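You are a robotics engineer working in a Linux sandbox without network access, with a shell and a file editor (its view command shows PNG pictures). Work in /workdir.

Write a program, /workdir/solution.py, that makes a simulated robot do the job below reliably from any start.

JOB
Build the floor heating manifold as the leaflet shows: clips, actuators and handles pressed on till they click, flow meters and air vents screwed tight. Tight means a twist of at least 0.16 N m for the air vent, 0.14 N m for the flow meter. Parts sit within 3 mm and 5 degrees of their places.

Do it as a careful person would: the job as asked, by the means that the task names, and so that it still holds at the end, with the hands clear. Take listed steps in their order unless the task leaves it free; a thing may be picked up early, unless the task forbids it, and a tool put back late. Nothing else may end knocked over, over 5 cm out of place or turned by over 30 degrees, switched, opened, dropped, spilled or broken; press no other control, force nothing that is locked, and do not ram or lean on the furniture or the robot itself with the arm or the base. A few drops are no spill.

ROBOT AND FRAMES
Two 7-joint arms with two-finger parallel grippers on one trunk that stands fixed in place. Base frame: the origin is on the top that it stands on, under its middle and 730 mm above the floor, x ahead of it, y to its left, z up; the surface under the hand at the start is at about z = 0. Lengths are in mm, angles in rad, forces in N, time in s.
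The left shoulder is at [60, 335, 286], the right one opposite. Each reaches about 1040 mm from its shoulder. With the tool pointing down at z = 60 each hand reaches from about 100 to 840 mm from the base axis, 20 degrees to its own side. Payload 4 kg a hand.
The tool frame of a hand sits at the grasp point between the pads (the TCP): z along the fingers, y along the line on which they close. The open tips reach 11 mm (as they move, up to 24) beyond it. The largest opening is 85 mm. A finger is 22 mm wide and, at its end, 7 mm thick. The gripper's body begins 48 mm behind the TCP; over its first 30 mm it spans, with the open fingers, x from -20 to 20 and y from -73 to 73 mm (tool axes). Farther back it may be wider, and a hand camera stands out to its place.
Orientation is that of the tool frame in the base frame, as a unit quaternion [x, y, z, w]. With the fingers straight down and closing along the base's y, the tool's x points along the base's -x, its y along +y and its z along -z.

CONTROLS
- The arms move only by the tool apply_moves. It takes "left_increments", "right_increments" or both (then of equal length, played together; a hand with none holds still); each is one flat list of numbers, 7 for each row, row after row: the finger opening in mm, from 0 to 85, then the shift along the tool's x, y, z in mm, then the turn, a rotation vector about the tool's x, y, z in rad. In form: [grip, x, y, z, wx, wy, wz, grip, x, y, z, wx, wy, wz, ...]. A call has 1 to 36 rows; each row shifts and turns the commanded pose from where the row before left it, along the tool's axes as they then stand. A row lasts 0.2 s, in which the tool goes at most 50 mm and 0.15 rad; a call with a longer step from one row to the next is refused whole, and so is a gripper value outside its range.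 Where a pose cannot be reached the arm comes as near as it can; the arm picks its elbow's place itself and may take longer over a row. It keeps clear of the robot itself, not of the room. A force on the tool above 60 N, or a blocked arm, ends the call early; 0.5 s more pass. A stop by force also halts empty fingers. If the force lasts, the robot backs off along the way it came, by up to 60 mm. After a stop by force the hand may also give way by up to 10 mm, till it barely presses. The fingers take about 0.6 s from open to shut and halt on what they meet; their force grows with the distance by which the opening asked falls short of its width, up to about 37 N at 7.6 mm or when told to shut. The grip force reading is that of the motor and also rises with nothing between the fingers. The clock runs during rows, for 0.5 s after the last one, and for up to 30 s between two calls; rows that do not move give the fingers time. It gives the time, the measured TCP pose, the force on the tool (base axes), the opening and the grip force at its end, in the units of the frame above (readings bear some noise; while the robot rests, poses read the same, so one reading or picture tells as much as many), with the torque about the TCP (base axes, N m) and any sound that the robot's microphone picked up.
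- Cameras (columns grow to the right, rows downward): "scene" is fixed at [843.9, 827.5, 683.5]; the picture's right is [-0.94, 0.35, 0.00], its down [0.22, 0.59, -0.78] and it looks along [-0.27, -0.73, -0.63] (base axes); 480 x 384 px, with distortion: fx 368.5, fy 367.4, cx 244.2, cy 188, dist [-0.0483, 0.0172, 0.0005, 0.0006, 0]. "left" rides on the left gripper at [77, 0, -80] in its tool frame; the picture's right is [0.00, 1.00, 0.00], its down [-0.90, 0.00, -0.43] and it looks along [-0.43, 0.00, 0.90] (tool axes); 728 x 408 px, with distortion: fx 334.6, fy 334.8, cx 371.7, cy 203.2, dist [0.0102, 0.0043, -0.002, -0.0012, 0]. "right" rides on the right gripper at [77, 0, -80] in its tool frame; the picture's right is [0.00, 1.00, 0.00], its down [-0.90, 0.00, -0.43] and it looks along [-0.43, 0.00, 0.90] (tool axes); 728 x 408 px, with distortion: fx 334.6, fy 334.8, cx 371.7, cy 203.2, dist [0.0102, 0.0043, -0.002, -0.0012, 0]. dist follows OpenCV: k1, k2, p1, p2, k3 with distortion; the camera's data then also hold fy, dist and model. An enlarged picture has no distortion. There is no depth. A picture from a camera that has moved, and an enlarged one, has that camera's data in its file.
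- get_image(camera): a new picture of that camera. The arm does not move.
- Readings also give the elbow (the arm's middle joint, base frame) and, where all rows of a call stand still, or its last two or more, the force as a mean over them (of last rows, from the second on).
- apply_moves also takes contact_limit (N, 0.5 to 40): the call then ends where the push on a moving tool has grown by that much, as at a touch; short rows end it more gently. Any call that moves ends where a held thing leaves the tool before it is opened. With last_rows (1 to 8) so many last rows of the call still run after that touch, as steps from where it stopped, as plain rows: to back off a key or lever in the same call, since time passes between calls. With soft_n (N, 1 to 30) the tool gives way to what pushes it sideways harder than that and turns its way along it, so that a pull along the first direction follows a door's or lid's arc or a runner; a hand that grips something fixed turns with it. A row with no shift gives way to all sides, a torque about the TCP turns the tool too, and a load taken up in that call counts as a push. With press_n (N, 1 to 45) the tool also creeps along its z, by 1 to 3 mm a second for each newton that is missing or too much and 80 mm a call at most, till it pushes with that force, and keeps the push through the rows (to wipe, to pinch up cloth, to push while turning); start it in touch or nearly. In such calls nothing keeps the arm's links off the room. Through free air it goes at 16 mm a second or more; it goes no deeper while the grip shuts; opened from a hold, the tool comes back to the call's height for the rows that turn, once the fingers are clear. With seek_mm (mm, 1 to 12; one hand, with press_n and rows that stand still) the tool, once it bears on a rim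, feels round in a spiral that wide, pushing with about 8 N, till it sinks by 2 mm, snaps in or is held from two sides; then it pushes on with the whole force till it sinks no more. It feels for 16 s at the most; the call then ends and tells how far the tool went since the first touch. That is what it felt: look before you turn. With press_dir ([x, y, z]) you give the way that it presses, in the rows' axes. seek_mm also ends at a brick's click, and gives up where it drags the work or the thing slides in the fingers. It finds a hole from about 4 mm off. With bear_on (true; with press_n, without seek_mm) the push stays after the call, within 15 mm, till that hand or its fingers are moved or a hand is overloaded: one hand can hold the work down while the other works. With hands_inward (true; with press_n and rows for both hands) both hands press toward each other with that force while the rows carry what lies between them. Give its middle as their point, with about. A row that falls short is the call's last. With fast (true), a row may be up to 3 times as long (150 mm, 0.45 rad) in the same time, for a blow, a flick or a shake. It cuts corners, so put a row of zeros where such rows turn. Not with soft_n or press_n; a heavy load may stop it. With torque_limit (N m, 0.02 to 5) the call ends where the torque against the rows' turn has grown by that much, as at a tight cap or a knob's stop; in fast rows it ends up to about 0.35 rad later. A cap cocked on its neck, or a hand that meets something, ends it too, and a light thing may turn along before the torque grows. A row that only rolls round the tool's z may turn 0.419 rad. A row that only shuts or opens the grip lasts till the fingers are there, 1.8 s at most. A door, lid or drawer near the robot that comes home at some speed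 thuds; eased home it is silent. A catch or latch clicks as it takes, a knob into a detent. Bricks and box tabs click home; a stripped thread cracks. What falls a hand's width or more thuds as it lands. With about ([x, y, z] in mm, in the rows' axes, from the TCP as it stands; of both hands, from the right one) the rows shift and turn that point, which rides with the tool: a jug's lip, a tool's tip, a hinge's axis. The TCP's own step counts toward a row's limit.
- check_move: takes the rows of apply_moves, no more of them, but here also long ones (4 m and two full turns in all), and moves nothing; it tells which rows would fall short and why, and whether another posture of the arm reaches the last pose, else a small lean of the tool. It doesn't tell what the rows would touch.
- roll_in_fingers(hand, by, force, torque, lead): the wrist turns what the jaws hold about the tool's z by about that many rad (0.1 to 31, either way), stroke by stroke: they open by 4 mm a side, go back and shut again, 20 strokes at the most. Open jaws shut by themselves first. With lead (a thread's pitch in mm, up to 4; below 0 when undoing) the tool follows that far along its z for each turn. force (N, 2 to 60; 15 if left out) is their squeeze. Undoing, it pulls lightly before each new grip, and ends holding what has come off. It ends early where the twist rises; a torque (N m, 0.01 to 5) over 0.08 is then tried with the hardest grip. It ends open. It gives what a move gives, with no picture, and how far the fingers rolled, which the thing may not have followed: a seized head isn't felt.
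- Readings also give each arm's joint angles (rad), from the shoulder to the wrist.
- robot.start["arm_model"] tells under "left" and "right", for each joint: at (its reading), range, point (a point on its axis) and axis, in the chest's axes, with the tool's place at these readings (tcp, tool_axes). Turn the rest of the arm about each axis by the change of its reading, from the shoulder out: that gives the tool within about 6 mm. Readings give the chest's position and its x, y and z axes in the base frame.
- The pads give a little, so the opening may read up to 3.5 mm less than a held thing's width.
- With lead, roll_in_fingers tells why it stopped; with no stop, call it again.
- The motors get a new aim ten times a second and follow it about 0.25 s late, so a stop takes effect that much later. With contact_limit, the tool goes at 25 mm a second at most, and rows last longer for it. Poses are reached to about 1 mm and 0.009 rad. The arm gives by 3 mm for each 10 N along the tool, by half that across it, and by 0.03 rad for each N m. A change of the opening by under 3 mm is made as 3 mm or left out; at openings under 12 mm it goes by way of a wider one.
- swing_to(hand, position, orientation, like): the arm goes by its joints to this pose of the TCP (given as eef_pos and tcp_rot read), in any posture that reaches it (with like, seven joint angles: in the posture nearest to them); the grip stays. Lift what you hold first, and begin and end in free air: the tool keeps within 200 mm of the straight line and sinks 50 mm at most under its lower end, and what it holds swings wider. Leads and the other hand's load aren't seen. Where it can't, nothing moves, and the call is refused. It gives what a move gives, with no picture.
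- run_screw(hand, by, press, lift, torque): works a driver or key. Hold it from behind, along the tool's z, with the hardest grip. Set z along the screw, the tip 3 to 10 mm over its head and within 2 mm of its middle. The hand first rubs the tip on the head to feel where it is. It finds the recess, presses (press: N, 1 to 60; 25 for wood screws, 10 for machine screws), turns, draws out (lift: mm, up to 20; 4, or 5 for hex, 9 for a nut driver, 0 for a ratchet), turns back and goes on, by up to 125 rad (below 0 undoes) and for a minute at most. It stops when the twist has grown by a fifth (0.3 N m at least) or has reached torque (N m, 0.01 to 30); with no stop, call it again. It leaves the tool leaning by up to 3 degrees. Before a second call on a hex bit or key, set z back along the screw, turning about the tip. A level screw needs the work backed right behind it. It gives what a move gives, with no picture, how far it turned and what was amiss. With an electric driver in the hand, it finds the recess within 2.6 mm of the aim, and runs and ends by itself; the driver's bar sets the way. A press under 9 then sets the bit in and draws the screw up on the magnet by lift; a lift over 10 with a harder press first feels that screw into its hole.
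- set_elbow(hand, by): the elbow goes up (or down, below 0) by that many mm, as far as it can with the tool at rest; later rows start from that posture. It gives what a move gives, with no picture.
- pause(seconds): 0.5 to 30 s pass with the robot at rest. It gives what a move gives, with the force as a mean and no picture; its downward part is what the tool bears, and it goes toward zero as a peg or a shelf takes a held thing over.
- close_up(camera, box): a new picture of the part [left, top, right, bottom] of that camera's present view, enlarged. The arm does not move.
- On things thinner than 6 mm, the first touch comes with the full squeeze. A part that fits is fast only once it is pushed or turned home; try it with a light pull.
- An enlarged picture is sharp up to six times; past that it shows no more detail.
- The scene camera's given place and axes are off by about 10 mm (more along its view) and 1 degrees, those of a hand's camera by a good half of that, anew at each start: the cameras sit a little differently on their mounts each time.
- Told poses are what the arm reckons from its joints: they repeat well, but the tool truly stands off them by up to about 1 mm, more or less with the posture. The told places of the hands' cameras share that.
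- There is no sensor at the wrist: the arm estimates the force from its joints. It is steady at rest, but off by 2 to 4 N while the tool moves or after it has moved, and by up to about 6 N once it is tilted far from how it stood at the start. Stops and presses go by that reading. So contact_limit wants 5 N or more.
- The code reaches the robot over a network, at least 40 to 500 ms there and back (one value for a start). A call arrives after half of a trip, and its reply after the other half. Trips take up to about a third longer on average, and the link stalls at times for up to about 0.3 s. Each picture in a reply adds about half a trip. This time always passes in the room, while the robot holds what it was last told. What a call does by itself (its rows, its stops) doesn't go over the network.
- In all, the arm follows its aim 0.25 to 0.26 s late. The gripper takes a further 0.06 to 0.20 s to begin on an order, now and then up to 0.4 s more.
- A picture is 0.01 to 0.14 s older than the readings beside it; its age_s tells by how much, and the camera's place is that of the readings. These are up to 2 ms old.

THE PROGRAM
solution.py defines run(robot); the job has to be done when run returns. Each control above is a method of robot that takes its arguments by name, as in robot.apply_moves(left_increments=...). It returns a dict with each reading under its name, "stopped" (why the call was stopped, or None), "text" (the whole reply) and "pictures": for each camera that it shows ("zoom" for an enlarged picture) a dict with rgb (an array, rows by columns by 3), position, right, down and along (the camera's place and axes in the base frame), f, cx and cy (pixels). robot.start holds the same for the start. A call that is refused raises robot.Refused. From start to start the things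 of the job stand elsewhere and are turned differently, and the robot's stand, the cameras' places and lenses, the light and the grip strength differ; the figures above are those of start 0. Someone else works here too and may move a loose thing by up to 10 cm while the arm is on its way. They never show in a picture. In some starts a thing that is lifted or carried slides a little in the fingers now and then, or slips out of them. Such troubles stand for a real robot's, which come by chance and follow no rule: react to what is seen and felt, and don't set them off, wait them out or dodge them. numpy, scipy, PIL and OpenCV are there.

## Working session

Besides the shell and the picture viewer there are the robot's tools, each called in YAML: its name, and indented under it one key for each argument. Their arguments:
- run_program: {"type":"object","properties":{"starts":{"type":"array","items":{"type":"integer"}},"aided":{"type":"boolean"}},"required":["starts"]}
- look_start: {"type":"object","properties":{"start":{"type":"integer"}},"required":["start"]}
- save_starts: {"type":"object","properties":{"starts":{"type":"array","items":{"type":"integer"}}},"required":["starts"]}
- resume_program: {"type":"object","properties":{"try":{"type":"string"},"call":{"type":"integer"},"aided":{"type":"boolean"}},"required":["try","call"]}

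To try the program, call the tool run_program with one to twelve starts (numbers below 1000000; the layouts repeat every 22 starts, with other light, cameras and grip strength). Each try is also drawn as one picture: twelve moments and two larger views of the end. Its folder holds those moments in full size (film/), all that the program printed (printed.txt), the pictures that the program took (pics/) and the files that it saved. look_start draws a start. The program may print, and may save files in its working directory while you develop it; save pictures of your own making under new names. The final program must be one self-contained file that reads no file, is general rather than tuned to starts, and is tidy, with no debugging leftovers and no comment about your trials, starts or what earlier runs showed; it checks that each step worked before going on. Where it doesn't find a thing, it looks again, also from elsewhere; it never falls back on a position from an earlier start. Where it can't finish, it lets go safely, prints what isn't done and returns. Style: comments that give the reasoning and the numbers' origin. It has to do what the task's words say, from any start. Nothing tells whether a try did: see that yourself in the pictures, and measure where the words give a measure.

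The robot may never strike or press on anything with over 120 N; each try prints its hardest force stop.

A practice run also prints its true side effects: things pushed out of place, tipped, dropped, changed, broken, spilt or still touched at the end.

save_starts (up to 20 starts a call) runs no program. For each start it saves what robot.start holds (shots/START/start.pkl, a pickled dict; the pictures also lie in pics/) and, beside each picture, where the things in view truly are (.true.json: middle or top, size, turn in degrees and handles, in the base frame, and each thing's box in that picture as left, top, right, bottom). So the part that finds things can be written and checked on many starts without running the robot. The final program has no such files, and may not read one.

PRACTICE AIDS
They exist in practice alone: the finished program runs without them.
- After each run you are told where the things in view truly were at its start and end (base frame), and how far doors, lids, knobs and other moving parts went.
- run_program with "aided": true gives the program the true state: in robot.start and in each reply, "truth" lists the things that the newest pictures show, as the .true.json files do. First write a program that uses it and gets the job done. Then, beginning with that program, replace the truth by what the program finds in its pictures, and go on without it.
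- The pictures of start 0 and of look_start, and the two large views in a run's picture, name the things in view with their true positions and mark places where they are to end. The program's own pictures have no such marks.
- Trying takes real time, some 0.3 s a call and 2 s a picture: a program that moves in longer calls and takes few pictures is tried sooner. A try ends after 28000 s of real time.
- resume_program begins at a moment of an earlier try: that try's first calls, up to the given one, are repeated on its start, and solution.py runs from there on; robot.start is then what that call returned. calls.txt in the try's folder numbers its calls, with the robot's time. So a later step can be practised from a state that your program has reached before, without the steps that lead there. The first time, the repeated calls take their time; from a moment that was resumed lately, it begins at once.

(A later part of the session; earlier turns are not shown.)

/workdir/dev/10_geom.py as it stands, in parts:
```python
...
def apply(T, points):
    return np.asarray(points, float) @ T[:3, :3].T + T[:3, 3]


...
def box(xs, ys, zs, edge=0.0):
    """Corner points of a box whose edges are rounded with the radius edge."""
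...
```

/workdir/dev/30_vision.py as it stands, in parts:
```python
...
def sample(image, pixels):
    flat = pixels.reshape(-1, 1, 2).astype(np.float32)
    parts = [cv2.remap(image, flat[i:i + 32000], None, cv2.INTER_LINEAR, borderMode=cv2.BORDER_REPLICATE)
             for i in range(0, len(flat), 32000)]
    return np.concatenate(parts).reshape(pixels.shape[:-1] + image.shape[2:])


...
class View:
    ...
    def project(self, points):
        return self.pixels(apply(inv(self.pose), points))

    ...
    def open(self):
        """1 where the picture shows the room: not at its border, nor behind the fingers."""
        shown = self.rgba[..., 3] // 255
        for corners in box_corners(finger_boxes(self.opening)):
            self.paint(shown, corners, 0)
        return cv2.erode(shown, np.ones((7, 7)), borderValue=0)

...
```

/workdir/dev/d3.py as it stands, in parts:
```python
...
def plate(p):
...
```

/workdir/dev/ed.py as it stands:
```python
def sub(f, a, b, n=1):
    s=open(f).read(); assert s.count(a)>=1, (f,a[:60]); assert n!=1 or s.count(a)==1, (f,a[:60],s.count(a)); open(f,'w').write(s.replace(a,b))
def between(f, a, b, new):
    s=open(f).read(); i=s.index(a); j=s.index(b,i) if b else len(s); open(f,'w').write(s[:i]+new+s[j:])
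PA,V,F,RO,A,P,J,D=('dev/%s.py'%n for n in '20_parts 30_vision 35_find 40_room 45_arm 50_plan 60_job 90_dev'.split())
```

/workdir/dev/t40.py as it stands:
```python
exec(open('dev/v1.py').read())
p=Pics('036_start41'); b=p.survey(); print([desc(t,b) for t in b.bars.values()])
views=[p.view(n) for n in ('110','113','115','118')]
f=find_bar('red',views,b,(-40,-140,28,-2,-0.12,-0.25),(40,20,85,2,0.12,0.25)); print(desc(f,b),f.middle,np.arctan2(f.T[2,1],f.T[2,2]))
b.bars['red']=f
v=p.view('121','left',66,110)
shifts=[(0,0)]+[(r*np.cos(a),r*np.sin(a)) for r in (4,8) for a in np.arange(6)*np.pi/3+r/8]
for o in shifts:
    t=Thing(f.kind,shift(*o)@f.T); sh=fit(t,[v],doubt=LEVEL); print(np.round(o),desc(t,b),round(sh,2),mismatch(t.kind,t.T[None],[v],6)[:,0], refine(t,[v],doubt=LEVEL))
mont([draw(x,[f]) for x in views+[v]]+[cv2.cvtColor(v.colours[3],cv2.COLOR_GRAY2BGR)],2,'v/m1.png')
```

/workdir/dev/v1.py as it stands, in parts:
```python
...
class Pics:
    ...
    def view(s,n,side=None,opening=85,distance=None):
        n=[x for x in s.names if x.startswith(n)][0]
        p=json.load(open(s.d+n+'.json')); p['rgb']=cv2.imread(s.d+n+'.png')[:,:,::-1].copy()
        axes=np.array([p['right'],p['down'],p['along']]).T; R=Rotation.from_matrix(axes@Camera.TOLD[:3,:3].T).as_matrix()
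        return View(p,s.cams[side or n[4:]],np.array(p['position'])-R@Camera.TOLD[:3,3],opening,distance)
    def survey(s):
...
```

View /workdir/v/m1.png

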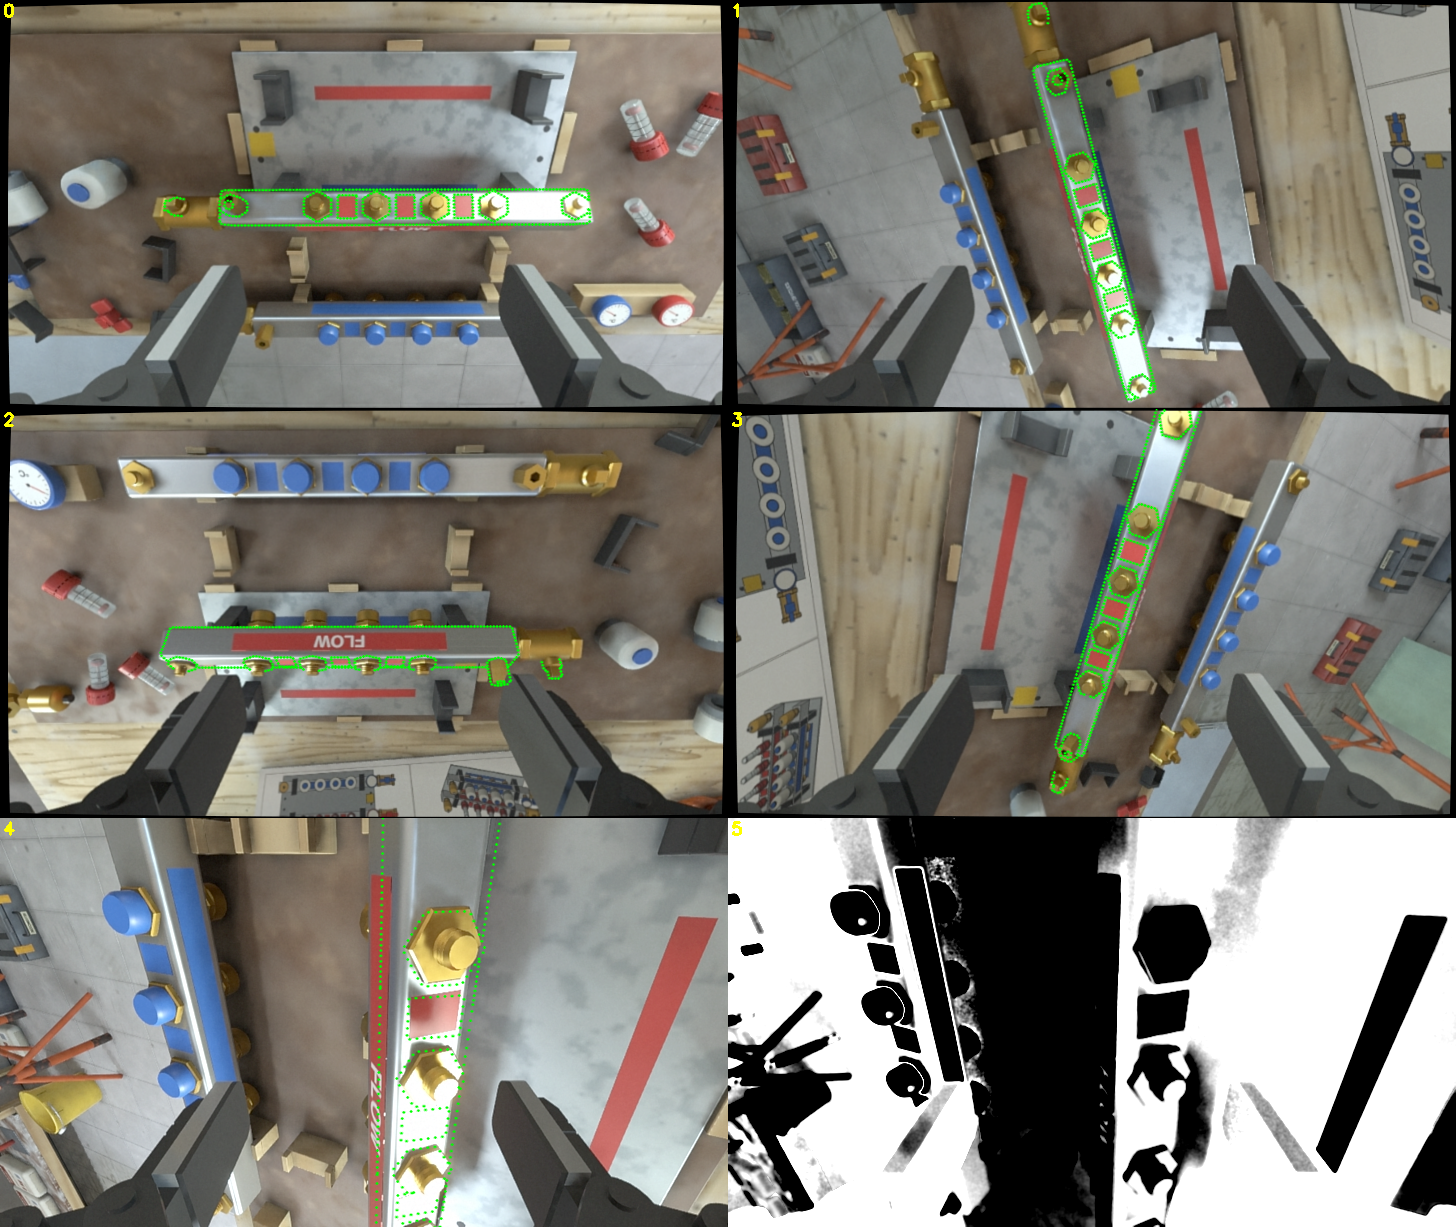

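```bash
cd /workdir; cat dev/20_parts.py; sed -n 60,144p dev/10_geom.py; cat dev/dimfit.py
```

```text
# ---------------------------------------------------------------------------------------------
# The kit.  Sizes were measured in enlarged pictures, to about 0.2 mm.  Each part's frame has its
# origin in the middle of its underside and z up, as it sits in the finished manifold.  The kit's
# frame lies on the table under the plate's middle: x toward the air vents, y toward the flow bar.
# ---------------------------------------------------------------------------------------------

MAT_TOP, PLATE_TOP = 15.0, 19.0
MAT = (-445, 395), (-228, 96)
PLATE_AREA = (-150, 150), (-82, 82)
MANIFOLD = (-225, 170), (-75, 75)
LANE = -125  # y of a way along the manifold's front, clear of the plate
BAR_Y = {'red': 48.0, 'blue': -48.0}  # the plate's stripes and saddles
BAR_ON_RESTS, BAR_IN_SADDLES = 66.0, 77.0  # height of a bar's top face
TUBE = shift(z=-15)  # the middle of a bar's tube, which is 30 mm square
SADDLE_X, PORTS_X, VENT_X, POCKET_X, SPINDLE_X = 110.0, (75, 25, -25, -75), 145.0, -143.0, -193.1


class Kind:
    """A sort of part: its shape, the turns that leave it looking the same, and how to hold it.

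    A pinch is (line on which the pads close, width, two corners of the patch midway between them).
    hold is the grip from above that fits it: (height of the TCP, width along its y, opening for it).
    Of the directions that can point up while it is at rest, the ready ones allow that grip, and the sides don't.
    """

    def __init__(self, name, colour, solids, fold=1, pinches=(), hold=None, sides=(), ready=(Z,)):
        self.name, self.colour, self.shape, self.fold = name, colour, Shape(solids), fold
        self.hold, self.sides, self.ready = hold, np.array(sides), np.array(ready)
        self.pinches = [(line, width, np.array(list(itertools.product(*(np.arange(a, b + 0.1, 2) for a, b in zip(*patch))))))
                        for line, width, *patch in pinches]


ROUND = 0  # the fold of a part that looks the same at any turn about its z


def round_pinches(width, low, high):
    return [(turn(Z, a)[:3, 0], width, (0, 0, low), (0, 0, high)) for a in np.radians(np.arange(0, 180, 15))]


def end_pinch(length):
    return [(Z, length, (-3, -3, length / 2), (3, 3, length / 2))]


def round_sides(slope):
    return [(turn(Z, a) @ turn(Y, slope))[:3, 0] for a in np.radians(np.arange(0, 360, 15))]


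def make_plate():
    solids = [('grey', box(*PLATE_AREA, (MAT_TOP - PLATE_TOP, 0))), ('brass', box((-147.3, -123.3), (-12, 12), (0, 0.1)))]
    for colour, y in BAR_Y.items():
        solids.append((colour, box((-80, 80), (y - 6, y + 6), (0, 0.1))))
        for x in (-SADDLE_X, SADDLE_X):
            solids.append(('dark', box((x - 9, x + 9), (y - 19.6, y + 19.6), (0, 28), 0.6)))
            solids += [('dark', box((x - 9, x + 9), (y + s * 15.7, y + s * 19.6), (27, 46), 0.6)) for s in (-1, 1)]
    return Kind('plate', 'grey', solids)


def make_bar(name, colour):
    """A bar's origin is in the middle of its top face; the outlets hang under the ports."""
    def along_x(points):
        return points[:, [2, 0, 1]]

    solids = [('grey', box(xs, (-15, 15), (-30, 0), 3)) for xs in ((-160, -50), (-60, 60), (50, 160))]
    solids += [(colour, box((x - 8, x + 8), (-10, 10), (0, 0.1))) for x in (-50, 0, 50)]
    for x in PORTS_X:
        solids += [('brass', hexagon(22.7, (0, 4), (x, 0))), (None, lathe([(13, -48), (13, -30)], (x, 0), 8))]
        solids.append((None, lathe([(5.9, 4), (5.9, 12)], (x, 0), 12)) if colour == 'red' else
                      ('blue', lathe([(10.55, 4), (10.55, 10.8), (9, 13.8)], (x, 0))))
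    solids += [('brass', hexagon(20, (0, 4), (VENT_X, 0))), (None, lathe([(4.85, 4), (4.85, 14.5)], (VENT_X, 0), 12)),
               ('brass', hexagon(14.7, (0, 20), (POCKET_X, 0))), ('dark', hexagon(6.4, (20, 20.1), (POCKET_X, 0))),
               ('brass', box((SPINDLE_X - 3.9, SPINDLE_X + 3.9), (-3.9, 3.9), (6, 15))),
               ('brass', lathe([(7.5, -5), (7.5, 6)], (SPINDLE_X, 0), 16)),
               (None, along_x(lathe([(14.5, -217), (14.5, -160)], (0, -15), 12)))]
    return Kind(name, colour, solids)


def make_handle(colour):
    wings = [(colour, box((s * 8, s * 26), (-3.9, 3.9), (4, 24), 3)) for s in (-1, 1)]
    return Kind(colour + ' handle', colour, [(colour, box((-8.5, 8.5), (-8.5, 8.5), (0, 16), 1))] + wings, 2,
                [(X, 52, (0, -1, 7), (0, 1, 21)), (Y, 17, (-7, 0, 1), (7, 0, 15)), (Z, 16, (-7, -7, 8), (7, 7, 8)),
                 (Y, 7.8, (-23, 0, 7), (-15, 0, 21)), (Y, 7.8, (15, 0, 7), (23, 0, 21)),
                 (Z, 20, (-23, -1, 14), (-15, 1, 14)), (Z, 20, (15, -1, 14), (23, 1, 14))],
                (28, 17, 35), (Y, -Y))


def make_thermometer(colour):
    """A thermometer stands only in a hole.  Elsewhere it rests aslant, on its rim and the tip of its stem."""
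    return Kind(colour + ' thermometer', colour,
                [(colour, lathe([(19, 20), (19, 30.8), (17.8, 32)], sides=32)),
                 ('white', lathe([(16, 31), (16, 32.1)], sides=32)), ('grey', lathe([(3, 0), (3, 20)], sides=8))],
                ROUND, round_pinches(38, 20, 30) + round_pinches(6, 1, 19), (43, 38, 54),
                round_sides(0), round_sides(-np.arctan2(19 - 3, 20)))


PLATE = make_plate()
BARS = {'red': make_bar('flow bar', 'red'), 'blue': make_bar('return bar', 'blue')}
HANDLES = {colour: make_handle(colour) for colour in BAR_Y}
THERMOMETERS = {colour: make_thermometer(colour) for colour in BAR_Y}
CLIP = Kind('clip', 'dark',
            [('dark', box((-9, 9), (-24, 24), (22.3, 28), 0.7))]
            + [('dark', box((-9, 9), (s * 20.5, s * 24), (0, 22.8), 0.7)) for s in (-1, 1)], 2,
            [(Y, 48, (-8, 0, 1), (8, 0, 27)), (Z, 5.7, (-8, -14, 25.2), (8, 14, 25.2))]
            + [(X, 18, (0, y - 10, 23), (0, y + 10, 27)) for y in (-13, 0, 13)]
            + [(X, 18, (0, y - 1, 7), (0, y + 1, 27)) for y in (-22.2, 22.2)]
            + [(Y, 3.5, (-8, y, 1), (8, y, 15)) for y in (-22.2, 22.2)],
            (28, 48, 64), (X, -X))
METER = Kind('flow meter', 'red',
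             [('red', lathe([(12.5, 0), (12.5, 19)])), ('glass', lathe([(8, 19), (8, 55), (7, 56)]))],
             ROUND, round_pinches(25, 1, 18) + round_pinches(16, 24, 54) + end_pinch(56), (47, 16, 34), round_sides(0.12))
VENT = Kind('air vent', 'brass',
            [('brass', lathe([(12.4, 11), (15, 13.4), (15, 36.8), (14, 38.3), (5, 42.7)])),
             ('brass', hexagon(22, (0, 11.5))), ('grey', lathe([(4.8, 42), (4.8, 49), (3.8, 50)], sides=12))],
            ROUND, round_pinches(30, 14, 36) + end_pinch(50), (42, 30, 46), round_sides(0))
ACTUATOR = Kind('actuator', 'white',
                [('white', lathe([(18, 11.2), (19, 12.7), (19, 42.5), (15, 46.5), (9, 47)], sides=32)),
                 ('grey', lathe([(17, 0), (17, 11.2)], sides=32)), ('blue', lathe([(8.8, 46.5), (8.8, 50)]))],
                ROUND, round_pinches(38, 13, 42) + end_pinch(50), (42, 38, 54), round_sides(0))
LOOSE = {CLIP: 4, METER: 4, VENT: 2, ACTUATOR: 4, **dict.fromkeys([*HANDLES.values(), *THERMOMETERS.values()], 1)}

# What stands about the kit: the plate's wooden stops, the bars' rests and the thermometers' rack.
WOODWORK = Kind('woodwork', None,
                [(None, box((s * 152, s * 164), (-30, 30), (15, 23))) for s in (-1, 1)]
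                + [(None, box((x - 15, x + 15), (s * 84, s * 92), (15, 23))) for x in (-127, 0, 127) for s in (-1, 1)]
                + [(None, box((x - 10, x + 10), (y - 24, y + 24), (15, 48))) for x in (-100, 100) for y in (-128.5, -194.5)]
                + [(None, box((215, 345), (-200, -177), (15, 40)))])
# An A3 sheet that leans back by 30 degrees on its foot; the origin is under the middle of its lower edge.
LEAFLET = Kind('leaflet', None, [(None, np.array([(x, y, z) for x in (-210, 210) for y, z in ((0, 0), (0, 6), (152, 264), (152, 0))], float))])
SHEET, SHEET_SLOPE = ((-210, 0, 0), (210, 305, 0)), np.pi / 3  # its face's corners in its own plane
# In the base frame: the robot's mast with its foot and bracket, and its arms' pedestals; each with the 5 mm that it keeps off them.
MAST = np.array([35, 0])
TRUNK = Kind('trunk', None, [(None, box((-110, 80), (-33, 33), (50, 110)))] + [(None, lathe([(radius, 0), (radius, top)], at, 12))
             for radius, top, at in ((55, 55, (0, 0)), (40, 600, (10, 0)), (51, 330, (60, 335)), (51, 330, (60, -335)))])


class Thing:
    """A part at a pose in the base frame."""

    def __init__(self, kind, T):
        self.kind, self.T, self.quality = kind, T, 0.0
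        self.checked = False  # whether its pose is known well enough to take it

    @property
    def middle(self):
        return apply(self.T, self.kind.shape.middle)

    @property
    def tilt(self):
        return angle_between(self.T[:3, 2], Z)


# The gripper, as boxes (lowest corner, highest corner) in the tool's frame.  The fingers swing on
# links of 57.15 mm, so that their tips come forward as they close.

def tip_of(opening):
    return np.sqrt(57.15 ** 2 - (37.6 - (85 - opening) / 2) ** 2) - 32


def finger_boxes(opening):
    h, tip = opening / 2, tip_of(opening)
    steps = [(11, h, h + 7, 0), (8, h, h + 13, 7), (11, h, h + 20, 22), (14, h, h + 32, 34)]
    one = [((-x, y0, tip - 45), (x, y1, tip - back)) for x, y0, y1, back in steps]
    one.append(((-20, h, -48), (20, max(h + 32, 64), tip - 39)))
    one = np.array(one, float)
    return np.vstack([one, np.sort(one * [1, -1, 1], axis=1)])


HAND_BOXES = np.array([((-20, -73, -80), (20, 73, -48)),  # knuckles
                       ((-40, -45, -130), (40, 45, -76)),  # motor
                       ((-59, -25, -122), (-37, 25, -78)),  # cable box
                       ((38, -22, -130), (101, 22, -76)),  # camera and its bracket
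                       ((-46, -46, -160), (86, 46, -128)),  # flange
                       ((-47, -47, -350), (47, 47, -160))], float)  # wrist


def box_corners(boxes):
    ends = np.array(list(itertools.product((0, 1), repeat=3)))
    return boxes[:, ends, np.arange(3)]
def tip_onto(a, b):
    """The shortest turn that takes direction a to direction b."""
    axis = np.cross(a, b)
    if np.linalg.norm(axis) < 1e-9:
        axis = np.cross(a, [0.3, 0.5, 0.8])
    return turn(unit(axis), angle_between(a, b))


def polyline(corners):
    """Evenly spaced points along straight lines through some corners, at most 5 mm apart."""
    marks = np.cumsum([0, *np.linalg.norm(np.diff(corners, axis=0), axis=1) + 1e-6])
    along = np.linspace(0, marks[-1], int(marks[-1] / 5) + 2)
    return np.column_stack([np.interp(along, marks, coordinate) for coordinate in np.transpose(corners)])


def straight(A, B):
    """Poses along the line from one to another that is turned the same way."""
    return [pose(point, A[:3, :3]) for point in polyline([A[:3, 3], B[:3, 3]])]


def box(xs, ys, zs, edge=0.0):
    """Corner points of a box whose edges are rounded with the radius edge."""
    lo, hi = np.sort([xs, ys, zs], axis=1).T
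    signs = np.array(list(itertools.product((-1, 1), repeat=3)))
    corners = (lo + hi) / 2 + signs * ((hi - lo) / 2 - edge)
    if not edge:
        return corners
    octant = unit([v for v in itertools.product((0, 1), repeat=3) if any(v)])
    return (corners[:, None] + edge * signs[:, None] * octant).reshape(-1, 3)


def lathe(profile, at=(0, 0), sides=24, phase=0.0):
    """Corner points of a solid turned about an upright axis; profile is a list of (radius, z)."""
    a = phase + np.arange(sides) * 2 * np.pi / sides
    return np.array([(at[0] + r * np.cos(t), at[1] + r * np.sin(t), z) for r, z in profile for t in a])


def hexagon(across_flats, zs, at=(0, 0), phase=np.pi / 6):
    return lathe([(across_flats / np.sqrt(3), z) for z in zs], at, 6, phase)


class Shape:
    """A union of convex solids, each given as (colour, corner points).

    A solid of colour None hides things and takes up room, but its outline isn't looked for.
    """

    def __init__(self, solids):
        self.solids = solids
        self.colours = [colour for colour, _ in solids]
        self.corners = np.vstack([points for _, points in solids])
        self.first_corner = np.cumsum([0] + [len(points) for _, points in solids])
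        faces = [np.unique(ConvexHull(points).equations.round(5), axis=0) for _, points in solids]
        self.faces = np.vstack(faces).astype(np.float32)
        self.first_face = np.cumsum([0] + [len(f) for f in faces])[:-1]
        self.middle = (self.corners.min(0) + self.corners.max(0)) / 2
        self.radius = np.linalg.norm(self.corners - self.middle, axis=1).max()

    def cast(self, origin, rays):
        """For each ray, the multiple of it at which it meets the shape (inf: never) and the solid."""
        slope = rays.astype(np.float32) @ self.faces[:, :3].T
        slope[slope == 0] = 1e-9
        t = -(self.faces @ np.append(origin, 1).astype(np.float32)) / slope
        enter = np.maximum.reduceat(np.where(slope < 0, t, -np.inf), self.first_face, axis=1)
        leave = np.minimum.reduceat(np.where(slope > 0, t, np.inf), self.first_face, axis=1)
        enter[(enter > leave) | (enter < 0)] = np.inf
        return enter.min(1), np.where(np.isfinite(enter.min(1)), enter.argmin(1), -1)

    def gap(self, points):
        """Distance from points to the shape: below 0 inside, and a little short near corners."""
        d = points.astype(np.float32) @ self.faces[:, :3].T + self.faces[:, 3]
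        return np.maximum.reduceat(d, self.first_face, axis=1).min(1)

    def skin(self):
        """Points all over the surface: about 2 mm apart on a small part, more on a large one."""
        found, step = [], max(2.0, self.radius / 45)
        for _, corners in self.solids:
            for triangle in corners[ConvexHull(corners).simplices]:
                lengths = np.linalg.norm(triangle - np.roll(triangle, 1, axis=0), axis=1)
                a, b, c = np.roll(triangle, -(lengths.argmin() + 1), axis=0)
                s, t = np.meshgrid(*(np.linspace(0, 1, int(length / step) + 2) for length in (lengths.max(), lengths.min())))
                found.append(a + s.reshape(-1, 1) * (b - a + t.reshape(-1, 1) * (c - b)))
        found = np.vstack([self.corners] + found)
        return found[np.unique((found / step).round(), axis=0, return_index=True)[1]]
# dev only: fit dimensions of parametrised shapes on calibrated views
import sys,pickle; sys.path.insert(0,".")
exec(open('dev/00_head.py').read()); exec(open('dev/10_geom.py').read())
from scipy.optimize import least_squares
from tool_mont import mont
np.set_printoptions(precision=2,suppress=True,linewidth=170)
class V:
    def __init__(s,name,pic,x):
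        s.name=name
        M=np.array([pic['right'],pic['down'],pic['along']]).T; u,_,v=np.linalg.svd(M)
        s.T=pose(pic['position'],u@v)@nudge(x); s.f=pic['f']; s.c=np.array([pic['cx'],pic['cy']]); rgb=pic['rgb']
        if 'dist' in pic:
            K=np.array([[s.f,0,s.c[0]],[0,pic['fy'],s.c[1]],[0,0,1]]); K2=K.copy(); K2[1,1]=s.f
            rgb=cv2.undistort(rgb,K,np.array(pic['dist']),None,K2)
        s.rgb=rgb; s.log=np.log(cv2.GaussianBlur(rgb.astype('f4'),(0,0),0.8)+15)
    def px(s,q): return s.c+s.f*q[...,:2]/q[...,2:]
def outline(sh,C,v,spacing=6):
    q=apply(C,sh.corners)
    if q[:,2].min()<20: return None
    uv=v.px(q); I=[];J=[];W=[];S=[];N=[]
    for k,col in enumerate(sh.colours):
        if col is None: continue
        a=sh.first_corner[k]; h=cv2.convexHull(uv[a:sh.first_corner[k+1]].astype('f4'),returnPoints=False)[:,0]+a
        h2=np.roll(h,-1); e=uv[h2]-uv[h]; L=np.linalg.norm(e,axis=1); cum=np.r_[0,np.cumsum(L)]
        s=np.arange(spacing/2,cum[-1],spacing); i=np.searchsorted(cum,s)-1
        I.append(h[i]);J.append(h2[i]);W.append((s-cum[i])/L[i]);S.append(np.full(len(s),k));N.append(np.c_[e[i,1],-e[i,0]]/L[i,None])
    I,J,W,S,N=map(np.concatenate,(I,J,W,S,N))
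    p=v.px(q[I]*(1-W[:,None])+q[J]*W[:,None]); ok=(p>8).all(1)&(p<[720,400]).all(1)
    I,J,W,S,N,p=[a[ok] for a in (I,J,W,S,N,p)]
    if len(I)<5: return None
    Ci=inv(C); hit=[sh.cast(Ci[:3,3],np.c_[(p+d*N-v.c)/v.f,np.ones(len(p))]@Ci[:3,:3].T)[1] for d in (-1.0,2.0)]
    cols=np.array([str(c) for c in sh.colours]+['-'])
    ok=(hit[0]==S)&(cols[hit[1]]!=cols[S])
    if ok.sum()<5: return None
    return [a[ok] for a in (I,J,W,S,N,p)]
def search(v,p,N,sig):
    L=int(np.ceil(2.5*sig))+2; s=np.arange(-L,L+1); T=N[:,::-1]*[1,-1]
    prof=sum(cv2.remap(v.log,(p[:,None]+s[:,None]*N[:,None]+t*T[:,None]).astype('f4'),None,cv2.INTER_LINEAR,borderMode=cv2.BORDER_REPLICATE) for t in (-1.5,0,1.5))/3
    g=np.linalg.norm(prof[:,2:]-prof[:,:-2],axis=2); a,b,c=g[:,:-2],g[:,1:-1],g[:,2:]
    off=s[2:-2]+0.5*(a-c)/np.minimum(a-2*b+c,-1e-6)
    w=np.where((b>=a)&(b>c),b*b/(b*b+0.15**2)*np.exp(-0.5*(off/sig)**2),0); k=w.argmax(1); r=np.arange(len(p))
    return np.where(w[r,k]>0,off[r,k],0),w[r,k]
def fit(build,par,free,insts,views,sigs=(2,1.5,1,0.7,0.5,0.4,0.3),vshift=0.3,show=None,cols=4,scale=0.66):
    # insts: list of poses; views: list of (inst index, V)
    par=dict(par); insts=list(insts); sh2=np.zeros((len(views),2))
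    for sig in sigs:
        sh=Shape(build(par)); obs=[]
        for k,(i,v) in enumerate(views):
            C=inv(v.T)@insts[i]; o=outline(sh,shift(*sh2[k])@C,v)
            if o is None: continue
            I,J,W,S,N,p=o; sc=v.f/np.linalg.norm(apply(C,sh.middle)); off,w=search(v,p,N,max(1,sig*sc))
            obs.append((k,i,v,I,J,W[:,None],N,p+off[:,None]*N,np.sqrt(w)/sc))
        n=len(free); m=len(insts)
        def res(x):
            P=np.vstack([s[1] for s in build({**par,**{f:par[f]+d for f,d in zip(free,x)}})]); out=[]
            for k,i,v,I,J,W,N,t,w in obs:
                T=insts[i]@nudge(x[n+6*i:n+6*i+6]*[1,1,1,.02,.02,.02]); d=sh2[k]+x[n+6*m+2*k:][:2]
                out.append(((v.px(apply(shift(*d)@inv(v.T)@T,P[I]*(1-W)+P[J]*W))-t)*N).sum(1)*w)
            return np.concatenate(out+[x[:n+6*m]*0.2,(sh2.ravel()+x[n+6*m:])*0.4/vshift])
        r=least_squares(res,np.zeros(n+6*m+2*len(views)),loss='soft_l1',f_scale=max(sig/2,0.15),max_nfev=4); x=r.x
        for f,d in zip(free,x): par[f]+=d
        insts=[T@nudge(x[n+6*i:n+6*i+6]*[1,1,1,.02,.02,.02]) for i,T in enumerate(insts)]; sh2+=x[n+6*m:].reshape(-1,2)
    print({f:round(float(par[f]),2) for f in free},'med',np.median(np.abs(r.fun)).round(3),'vs',np.abs(sh2).mean().round(2))
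    for T in insts: print('  at',T[:3,3],'mid',apply(T,sh.middle),'z',T[:3,2],'x',T[:3,0])
    if show:
        sh=Shape(build(par)); ims=[]
        for k,(i,v) in enumerate(views):
            o=outline(sh,shift(*sh2[k])@inv(v.T)@insts[i],v,5)
            if o is None: continue
            im=v.rgb[:,:,::-1].copy()
            for p in o[5]: cv2.circle(im,tuple(np.round(p*16).astype(int)),16,(0,255,0),-1,cv2.LINE_AA,4)
            ims.append(im)
        mont(ims[:cols*3],cols,show,scale)
    return par,insts
ALL=[V(*v) for v in pickle.load(open('dev/views0.pkl','rb'))]
def seeing(P,fmin=700,margin=60):
    out=[]
    for v in ALL:
        q=apply(inv(v.T),P); p=v.px(q)
        if v.f>fmin and q[2]>0 and (p>margin).all() and (p<np.array([728,408])-margin).all(): out.append(v)
    return out
def lying(mid,axis,h): return pose(mid)@tip_onto(Z,unit(axis))@shift(z=-h)
```

```bash
cd /workdir; cat > dev/t41.py <<'E'
exec(open('dev/v1.py').read())
p=Pics('036_start41'); b=p.survey()
views=[p.view(n) for n in ('110','113','115','118')]
zoom=p.view('121','left',66,110)
# rectify the side face of the return bar, whose pose is known
bar=b.bars['blue']; out=[]
for v,s in ((views[0],1),(p.wide['left'][2],-1),(zoom,1),(views[1],1)):
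    xs,zs=np.meshgrid(np.arange(-110,110,0.2),np.arange(5,-35,-0.2))
    P=apply(bar.T,np.stack([xs,np.full_like(xs,15*s),zs],-1)); im=np.ascontiguousarray(sample(v.rgba,v.project(P))[...,2::-1])
    for x in (-80,80): cv2.line(im,(int((x+110)*5),0),(int((x+110)*5),200),(0,255,0))
    for z in (0,-5,-10,-15,-20,-25,-30): cv2.line(im,(400,int((5-z)*5)),(440,int((5-z)*5)),(0,255,0)); cv2.line(im,(800,int((5-z)*5)),(840,int((5-z)*5)),(0,255,0))
    out.append(im)
cv2.imwrite('v/m1.png',np.vstack(out))
pickle.dump(([(t.kind.name,t.T,t.quality) for t in b.bars.values()],{k:(c.mount,c.mat) for k,c in p.cams.items()},b.plate.T),open('v/t41.pkl','wb'))
E
OMP_NUM_THREADS=1 python3 dev/t41.py
```

```text
(no output)
```

View /workdir/v/m1.png

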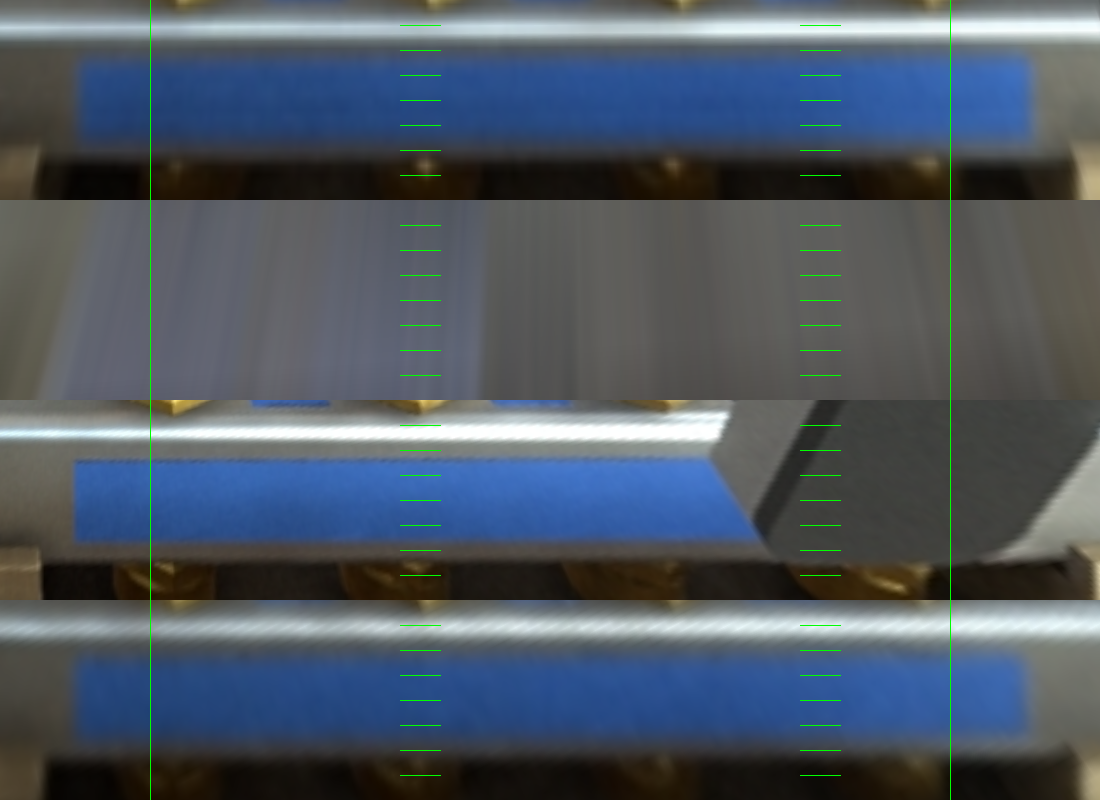

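```bash
cd /workdir; python3 - <<'E'
exec(open('dev/ed.py').read())
sub(PA,"""    solids += [(colour, box((x - 8, x + 8), (-10, 10), (0, 0.1))) for x in (-50, 0, 50)]
""","""    solids += [(colour, box((x - 8, x + 8), (-10, 10), (0, 0.1))) for x in (-50, 0, 50)]
    solids += [(colour, box((-95, 95), (s * 15, s * 15.2), (-23, -7))) for s in (-1, 1)]
""")
E
OMP_NUM_THREADS=1 python3 dev/t40.py; cat dev/90_dev.py
```

```text
['flow bar[ -28.7 -128.1   52. ] t0 q0.53', 'return bar[ -28.6 -194.3   52. ] t0 q0.50']
flow bar[-27.4 -47.9  69.3] t44 q0.53 [501.7   40.17  69.26] -0.7819716371467575
[0 0] flow bar[-28.3 -47.8  69.2] t44 q0.00 0.46 [0.36 0.29] 0.4007498819727876
[4. 2.] flow bar[-28.2 -47.8  69.2] t44 q0.00 0.45 [0.36 0.3 ] 0.4009144965822392
[0. 4.] flow bar[-21.2 -47.9  69.1] t44 q0.00 0.36 [0.42 0.34] 0.3007443751062089
[-3.  2.] flow bar[-24.4 -47.9  69.2] t44 q0.00 0.34 [0.4  0.33] 0.3140465659414948
[-4. -2.] flow bar[-28.4 -47.7  69.3] t44 q0.00 0.44 [0.36 0.29] 0.4006229075764931
[-0. -4.] flow bar[-28.3 -47.8  69.2] t44 q0.00 0.46 [0.36 0.29] 0.40064892472904656
[ 3. -2.] flow bar[-28.3 -47.8  69.2] t44 q0.00 0.46 [0.36 0.29] 0.4006880804170434
[4. 7.] flow bar[-20.2 -50.3  69.2] t44 q0.00 0.16 [0.47 0.43] 0.2879702771910636
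[-4.  7.] flow bar[-19.2 -47.3  69.1] t44 q0.00 0.24 [0.43 0.35] 0.29299720550501873
[-8.  0.] flow bar[-29.3 -38.4  69.2] t44 q0.00 0.19 [0.44 0.46] 0.16034483555512702
[-4. -7.] flow bar[-34.7 -44.6  69.3] t44 q0.00 0.13 [0.46 0.43] 0.2778484887669228
[ 4. -7.] flow bar[-35.2 -47.9  69.2] t44 q0.00 0.34 [0.42 0.36] 0.2988679655101305
[ 8. -0.] flow bar[-26.2 -55.1  69.2] t44 q0.00 0.11 [0.53 0.56] 0.01266462900801879
# ======== development harness ========
import pickle, time, traceback
np.set_printoptions(precision=1, suppress=True, linewidth=200)
LOG = open('log.txt', 'w', buffering=1); CALLS = [0]; VIEWS = []; JOB = [None]; LAST = [85]; PICS = [0]
BEGUN = time.time(); TIMES = {}
_print = print
def log(*a): _print(*a, file=LOG)
def print(*a): log('!! #%d' % CALLS[0], *a); log('     arms', *[(x.side[0], x.joints, x.tool[:3, 3]) for x in JOB[0].busy])
KINDS = {k.name: k for k in [*LOOSE, *BARS.values(), PLATE, WOODWORK, LEAFLET, TRUNK]}
def pack(ts): return [(t.kind.name, t.T.tolist(), float(t.quality)) for t in ts]
def unpack(ts):
    out = []
    for n, T, q in ts:
        out.append(Thing(KINDS[n], np.array(T))); out[-1].quality = q
    return out
def desc(t):
    b = JOB[0].bench
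    return '%s%s t%d q%.2f' % (t.kind.name, b.local(t.middle) if b else '', np.degrees(t.tilt), t.quality)
class Spy:
    def __init__(s, r): s.r = r; s.start = r.start; s.Refused = r.Refused
    def __getattr__(s, name):
        def call(**kw):
            if time.time() - BEGUN > CAP: raise TimeUp()
            CALLS[0] += 1
            t0 = time.time()
            try: d = getattr(s.r, name)(**kw); TIMES[name] = TIMES.get(name, 0) + time.time() - t0
            except s.Refused as e:
                a = JOB[0].arms[kw.get('hand') == 'right']; CALLS[0] -= 1
                log('   REFUSED', name, e, a.joints.round(2).tolist(), np.round(kw.get('like', 0), 2).tolist(), a.tool[:3, 3], np.array(kw.get('position', 0))); raise
            TIMES['sim'] = d.get('clock', TIMES.get('sim', 0))
            side = kw.get('hand') or ('left' if 'left_increments' in kw else 'right' if 'right_increments' in kw else None)
            opts = {k: v for k, v in kw.items() if k not in ('left_increments', 'right_increments', 'hand', 'position', 'orientation', 'like')}
            shut = name == 'apply_moves' and len(kw[side + '_increments']) == 7 and kw[side + '_increments'][0] == 0 and not any(kw[side + '_increments'])
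            if side and ((opts and opts != {'contact_limit': 8}) or d['stopped'] or d.get('heard') or (shut and LAST[0] != 0)):
                b = JOB[0].bench; p = np.array(d[side + '_eef_pos'])
                extra = ' | '.join(l for l in d['text'].split('\n') if not l.startswith(('left', 'right', 'clock', 'chest', 'truth')))
                extra = 'STOP' if 'force on the tool changed' in extra and 'heard' not in extra else extra[:420]
                log('   #%d' % CALLS[0], name[:5], side[0], opts, b.local(p) if b else p, 'F', np.array(d[side + '_contact_force']), 'Mz %.2f' % d[side + '_ft_torque'][2], 'w', d[side + '_opening'], extra)
            if name == 'apply_moves': LAST[0] = kw[side + '_increments'][0]
            return d
        return call
def wrap_method(cls, name, before=None, after=None):
    f = getattr(cls, name)
    def g(*a, **k):
        if before: before(*a, **k)
        r = f(*a, **k)
        if after: after(r, *a, **k)
        return r
    setattr(cls, name, g)
def state(j):
    b = j.bench
    return dict(cams=[(a.camera.mount.tolist(), a.camera.mat.tolist()) for a in j.arms], grips=[a.grip for a in j.arms], busy=[j.arms.index(a) for a in j.busy],
                furniture=pack(b.furniture), bars={c: pack([t]) for c, t in b.bars.items()}, fitted=pack(b.fitted), loose=pack(b.loose),
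                bars_to_do=list(j.bars_to_do), to_do=[SEATS.index(s) for s in j.to_do], calls=CALLS[0],
                loads=[a.load and (pack([a.load]), (a.grasp.tool.tolist(), a.grasp.width, a.grasp.opening)) for a in j.arms])
def restore(j, S):
    for a, (m, mat), g, l in zip(j.arms, S['cams'], S['grips'], S['loads']):
        a.camera.mount, a.camera.mat, a.grip = np.array(m), np.array(mat), g
        if l: a.load = unpack(l[0])[0]; a.grasp = Grasp(np.array(l[1][0]), *l[1][1:])
    j.busy = [j.arms[i] for i in S['busy']]; f = unpack(S['furniture']); j.bench = b = Bench(f[0]); b.furniture = f; b.woodwork = f[1]
    b.bars = {c: unpack(t)[0] for c, t in S['bars'].items()}
    for t in b.bars.values(): t.checked = True
    b.fitted = unpack(S['fitted']); b.loose = unpack(S['loose'])
    j.bars_to_do = S['bars_to_do']; b.reserved = b.reserved if j.bars_to_do else ((-280, 220), (LANE, 130)); j.to_do = [SEATS[i] for i in S['to_do']]; CALLS[0] = S['calls']
    for a in j.arms: a.to_leaflet = inv(f[-1].T @ turn(X, SHEET_SLOPE))
    for a in j.arms: a.whole = View(j.robot.get_image(camera=a.side)['pictures'][a.side], a.camera, a.tool[:3, 3], a.opening)
def checkpoint(j, what):
    log('== #%d %s (cpu %.0f, pics %d, %.0f s, sim %.0f)' % (CALLS[0], what, time.process_time(), PICS[0], time.time() - BEGUN, TIMES.get('sim', 0)))
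    with open('states.txt', 'a') as f: f.write(repr(state(j)) + '\n')
def saw(v, arm, *a, **k):
    PICS[0] += 1; v.tag = CALLS[0]
    with open('views.pkl', 'ab') as f:
        pickle.dump(dict(tag=v.tag, side=arm.side, tool=v.tool, opening=float(v.opening), f=v.f, centre=v.centre, scale=v.scale, mount=arm.camera.mount, mat=arm.camera.mat,
                         png=cv2.imencode('.png', v.rgba)[1].tobytes()), f)
def record(what, views, things, **more):
    with open('fits.pkl', 'ab') as f: pickle.dump(dict(what=what, tags=[v.tag for v in views], things=pack(things), **more), f)
wrap_method(Arm, 'look', after=saw)
wrap_method(Job, 'survey', after=lambda r, j: log('survey', j.bench.frame[:3, 3], '%.1f' % np.degrees(yaw_of(j.bench.frame)), [desc(t) for t in [*j.bench.bars.values(), j.bench.furniture[-1]]], '\n  ' + '; '.join(map(desc, j.bench.loose))))
wrap_method(Job, 'lay_bar', before=lambda j, c: checkpoint(j, 'bar ' + c))
wrap_method(Job, 'fetch', before=lambda j, s: checkpoint(j, 'fetch %s' % s))
wrap_method(Job, 'mount', before=lambda j, a, s: checkpoint(j, 'mount %s' % s))
def updated(r, j, views, centre, radius, *a):
    near = [t for t in j.bench.loose if np.linalg.norm((t.middle - centre)[:2]) < radius]
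    record('update', views, near, centre=centre)
    if radius < 200: log('  #%d update' % CALLS[0], j.bench.local(centre)[:2], '; '.join(map(desc, sorted(near, key=lambda t: np.linalg.norm(t.middle - centre)))))
wrap_method(Job, 'update', after=updated)
wrap_method(Job, 'grip', before=lambda j, a, t, g, *_: log('  take', a.side[0], desc(t), 'w%d/%d c%.1f lean %d z %.1f' % (g.width, g.opening, g.cost, np.degrees(angle_between((t.T @ g.tool)[:3, 2], -Z)) * np.sign((t.T @ g.tool)[2, 0]), (t.T @ g.tool)[2, 3])))
wrap_method(Job, 'put_down', before=lambda j, a, T, **_: log('  put', j.bench.local(T[:3, 3]), 'lean %d' % (np.degrees(angle_between(T[:3, 2], -Z)) * np.sign(T[2, 0])), 'tilt %d' % np.degrees(Thing(a.load.kind, T @ a.load.T).tilt)))
_refine = refine; _refit = refit; QUIET = [0]
def report(thing, T0, views, o):
    if len(views) == 1 and 'doubt' in o and not QUIET[0]:
        inhand = np.allclose(views[0].tool, np.eye(4)); K = np.eye(4) if inhand else JOB[0].bench.frame
        record('hand' if inhand else 'one', views, [thing], before=T0)
        log('   #%d %s %s q%.2f' % (CALLS[0], 'hand' if inhand else 'see', thing.kind.name, thing.quality), (thing.middle - apply(T0, thing.kind.shape.middle)) @ K[:3, :3], np.degrees(rotvec(thing.T @ inv(T0))))
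def refine(thing, views, others=(), **o):
    T0 = thing.T; q = _refine(thing, views, others, **o); report(thing, T0, views, o); return q
def refit(thing, shifts, views, *a, **o):
    QUIET[0] = 1; t = _refit(thing, shifts, views, *a, **o); QUIET[0] = 0; report(t, thing.T, views, o); return t
def local_seat(T, j, view, seat, part):
    record('one', [view], [Thing(j.carrier(seat)[0].kind, T @ inv(j.carrier(seat)[1]))]); log('   #%d local bar' % CALLS[0], (T - j.home(seat))[:3, 3] @ j.bench.frame[:3, :3])
wrap_method(Job, 'seat_in', after=local_seat)
wrap_method(Arm, 'swing', before=lambda a, relief, T, goal: log('   #%d swing' % CALLS[0], a.side[0], 'load' * bool(a.load), a.joints, goal, T[:3, 3]))
wrap_method(Arm, 'low_way', after=lambda r, a, relief, T, goal: log('   low_way', *([len(r[1]), 'top %.0f' % max(apply(W, a.load.middle)[2] for W in r[1]), [JOB[0].bench.local(apply(W, a.load.middle))[:2].round().astype(int).tolist() for W in r[1][::max(len(r[1]) // 4, 1)]]] if r else ['NONE', a.joints, goal])))
wrap_method(Job, 'seek', before=lambda j, a, T, gap: log('   high %.1f' % (a.tool[2, 3] - T[2, 3])))
wrap_method(Job, 'on_seat', after=lambda r, j, s, views: (log('   on_seat', desc(r)), record('update', views, [r])))
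_find_bar = find_bar
def find_bar(colour, views, *a):
    t = _find_bar(colour, views, *a); record('update', views, [t])
    log('   #%d find_bar' % CALLS[0], desc(t), np.degrees(Rotation.from_matrix((inv(JOB[0].bench.frame) @ t.T)[:3, :3]).as_euler('xyz'))); return t
def run(robot):
    j = JOB[0] = Job(Spy(robot))
    try:
        if RESUME: restore(j, RESUME)
        EXTRA(j)
    except Exception:
        log(''.join(l for l in traceback.format_exc().splitlines(True) if l.startswith('  File') or not l.startswith(' '))[-900:])
    import resource; log('== end #%d cpu %.0f pics %d' % (CALLS[0], time.process_time(), PICS[0]), {k: int(v) for k, v in TIMES.items()}, resource.getrusage(0).ru_maxrss // 1000, 'MB')
CAP = 125 * 60
class TimeUp(Exception): pass
def EXTRA(j):
    try: j.work()
    except (Stuck, Hopeless) as e: print('GAVE UP', e)
    j.leave(); log('LEFT', [str(s) for s in j.to_do])
RESUME = None
```

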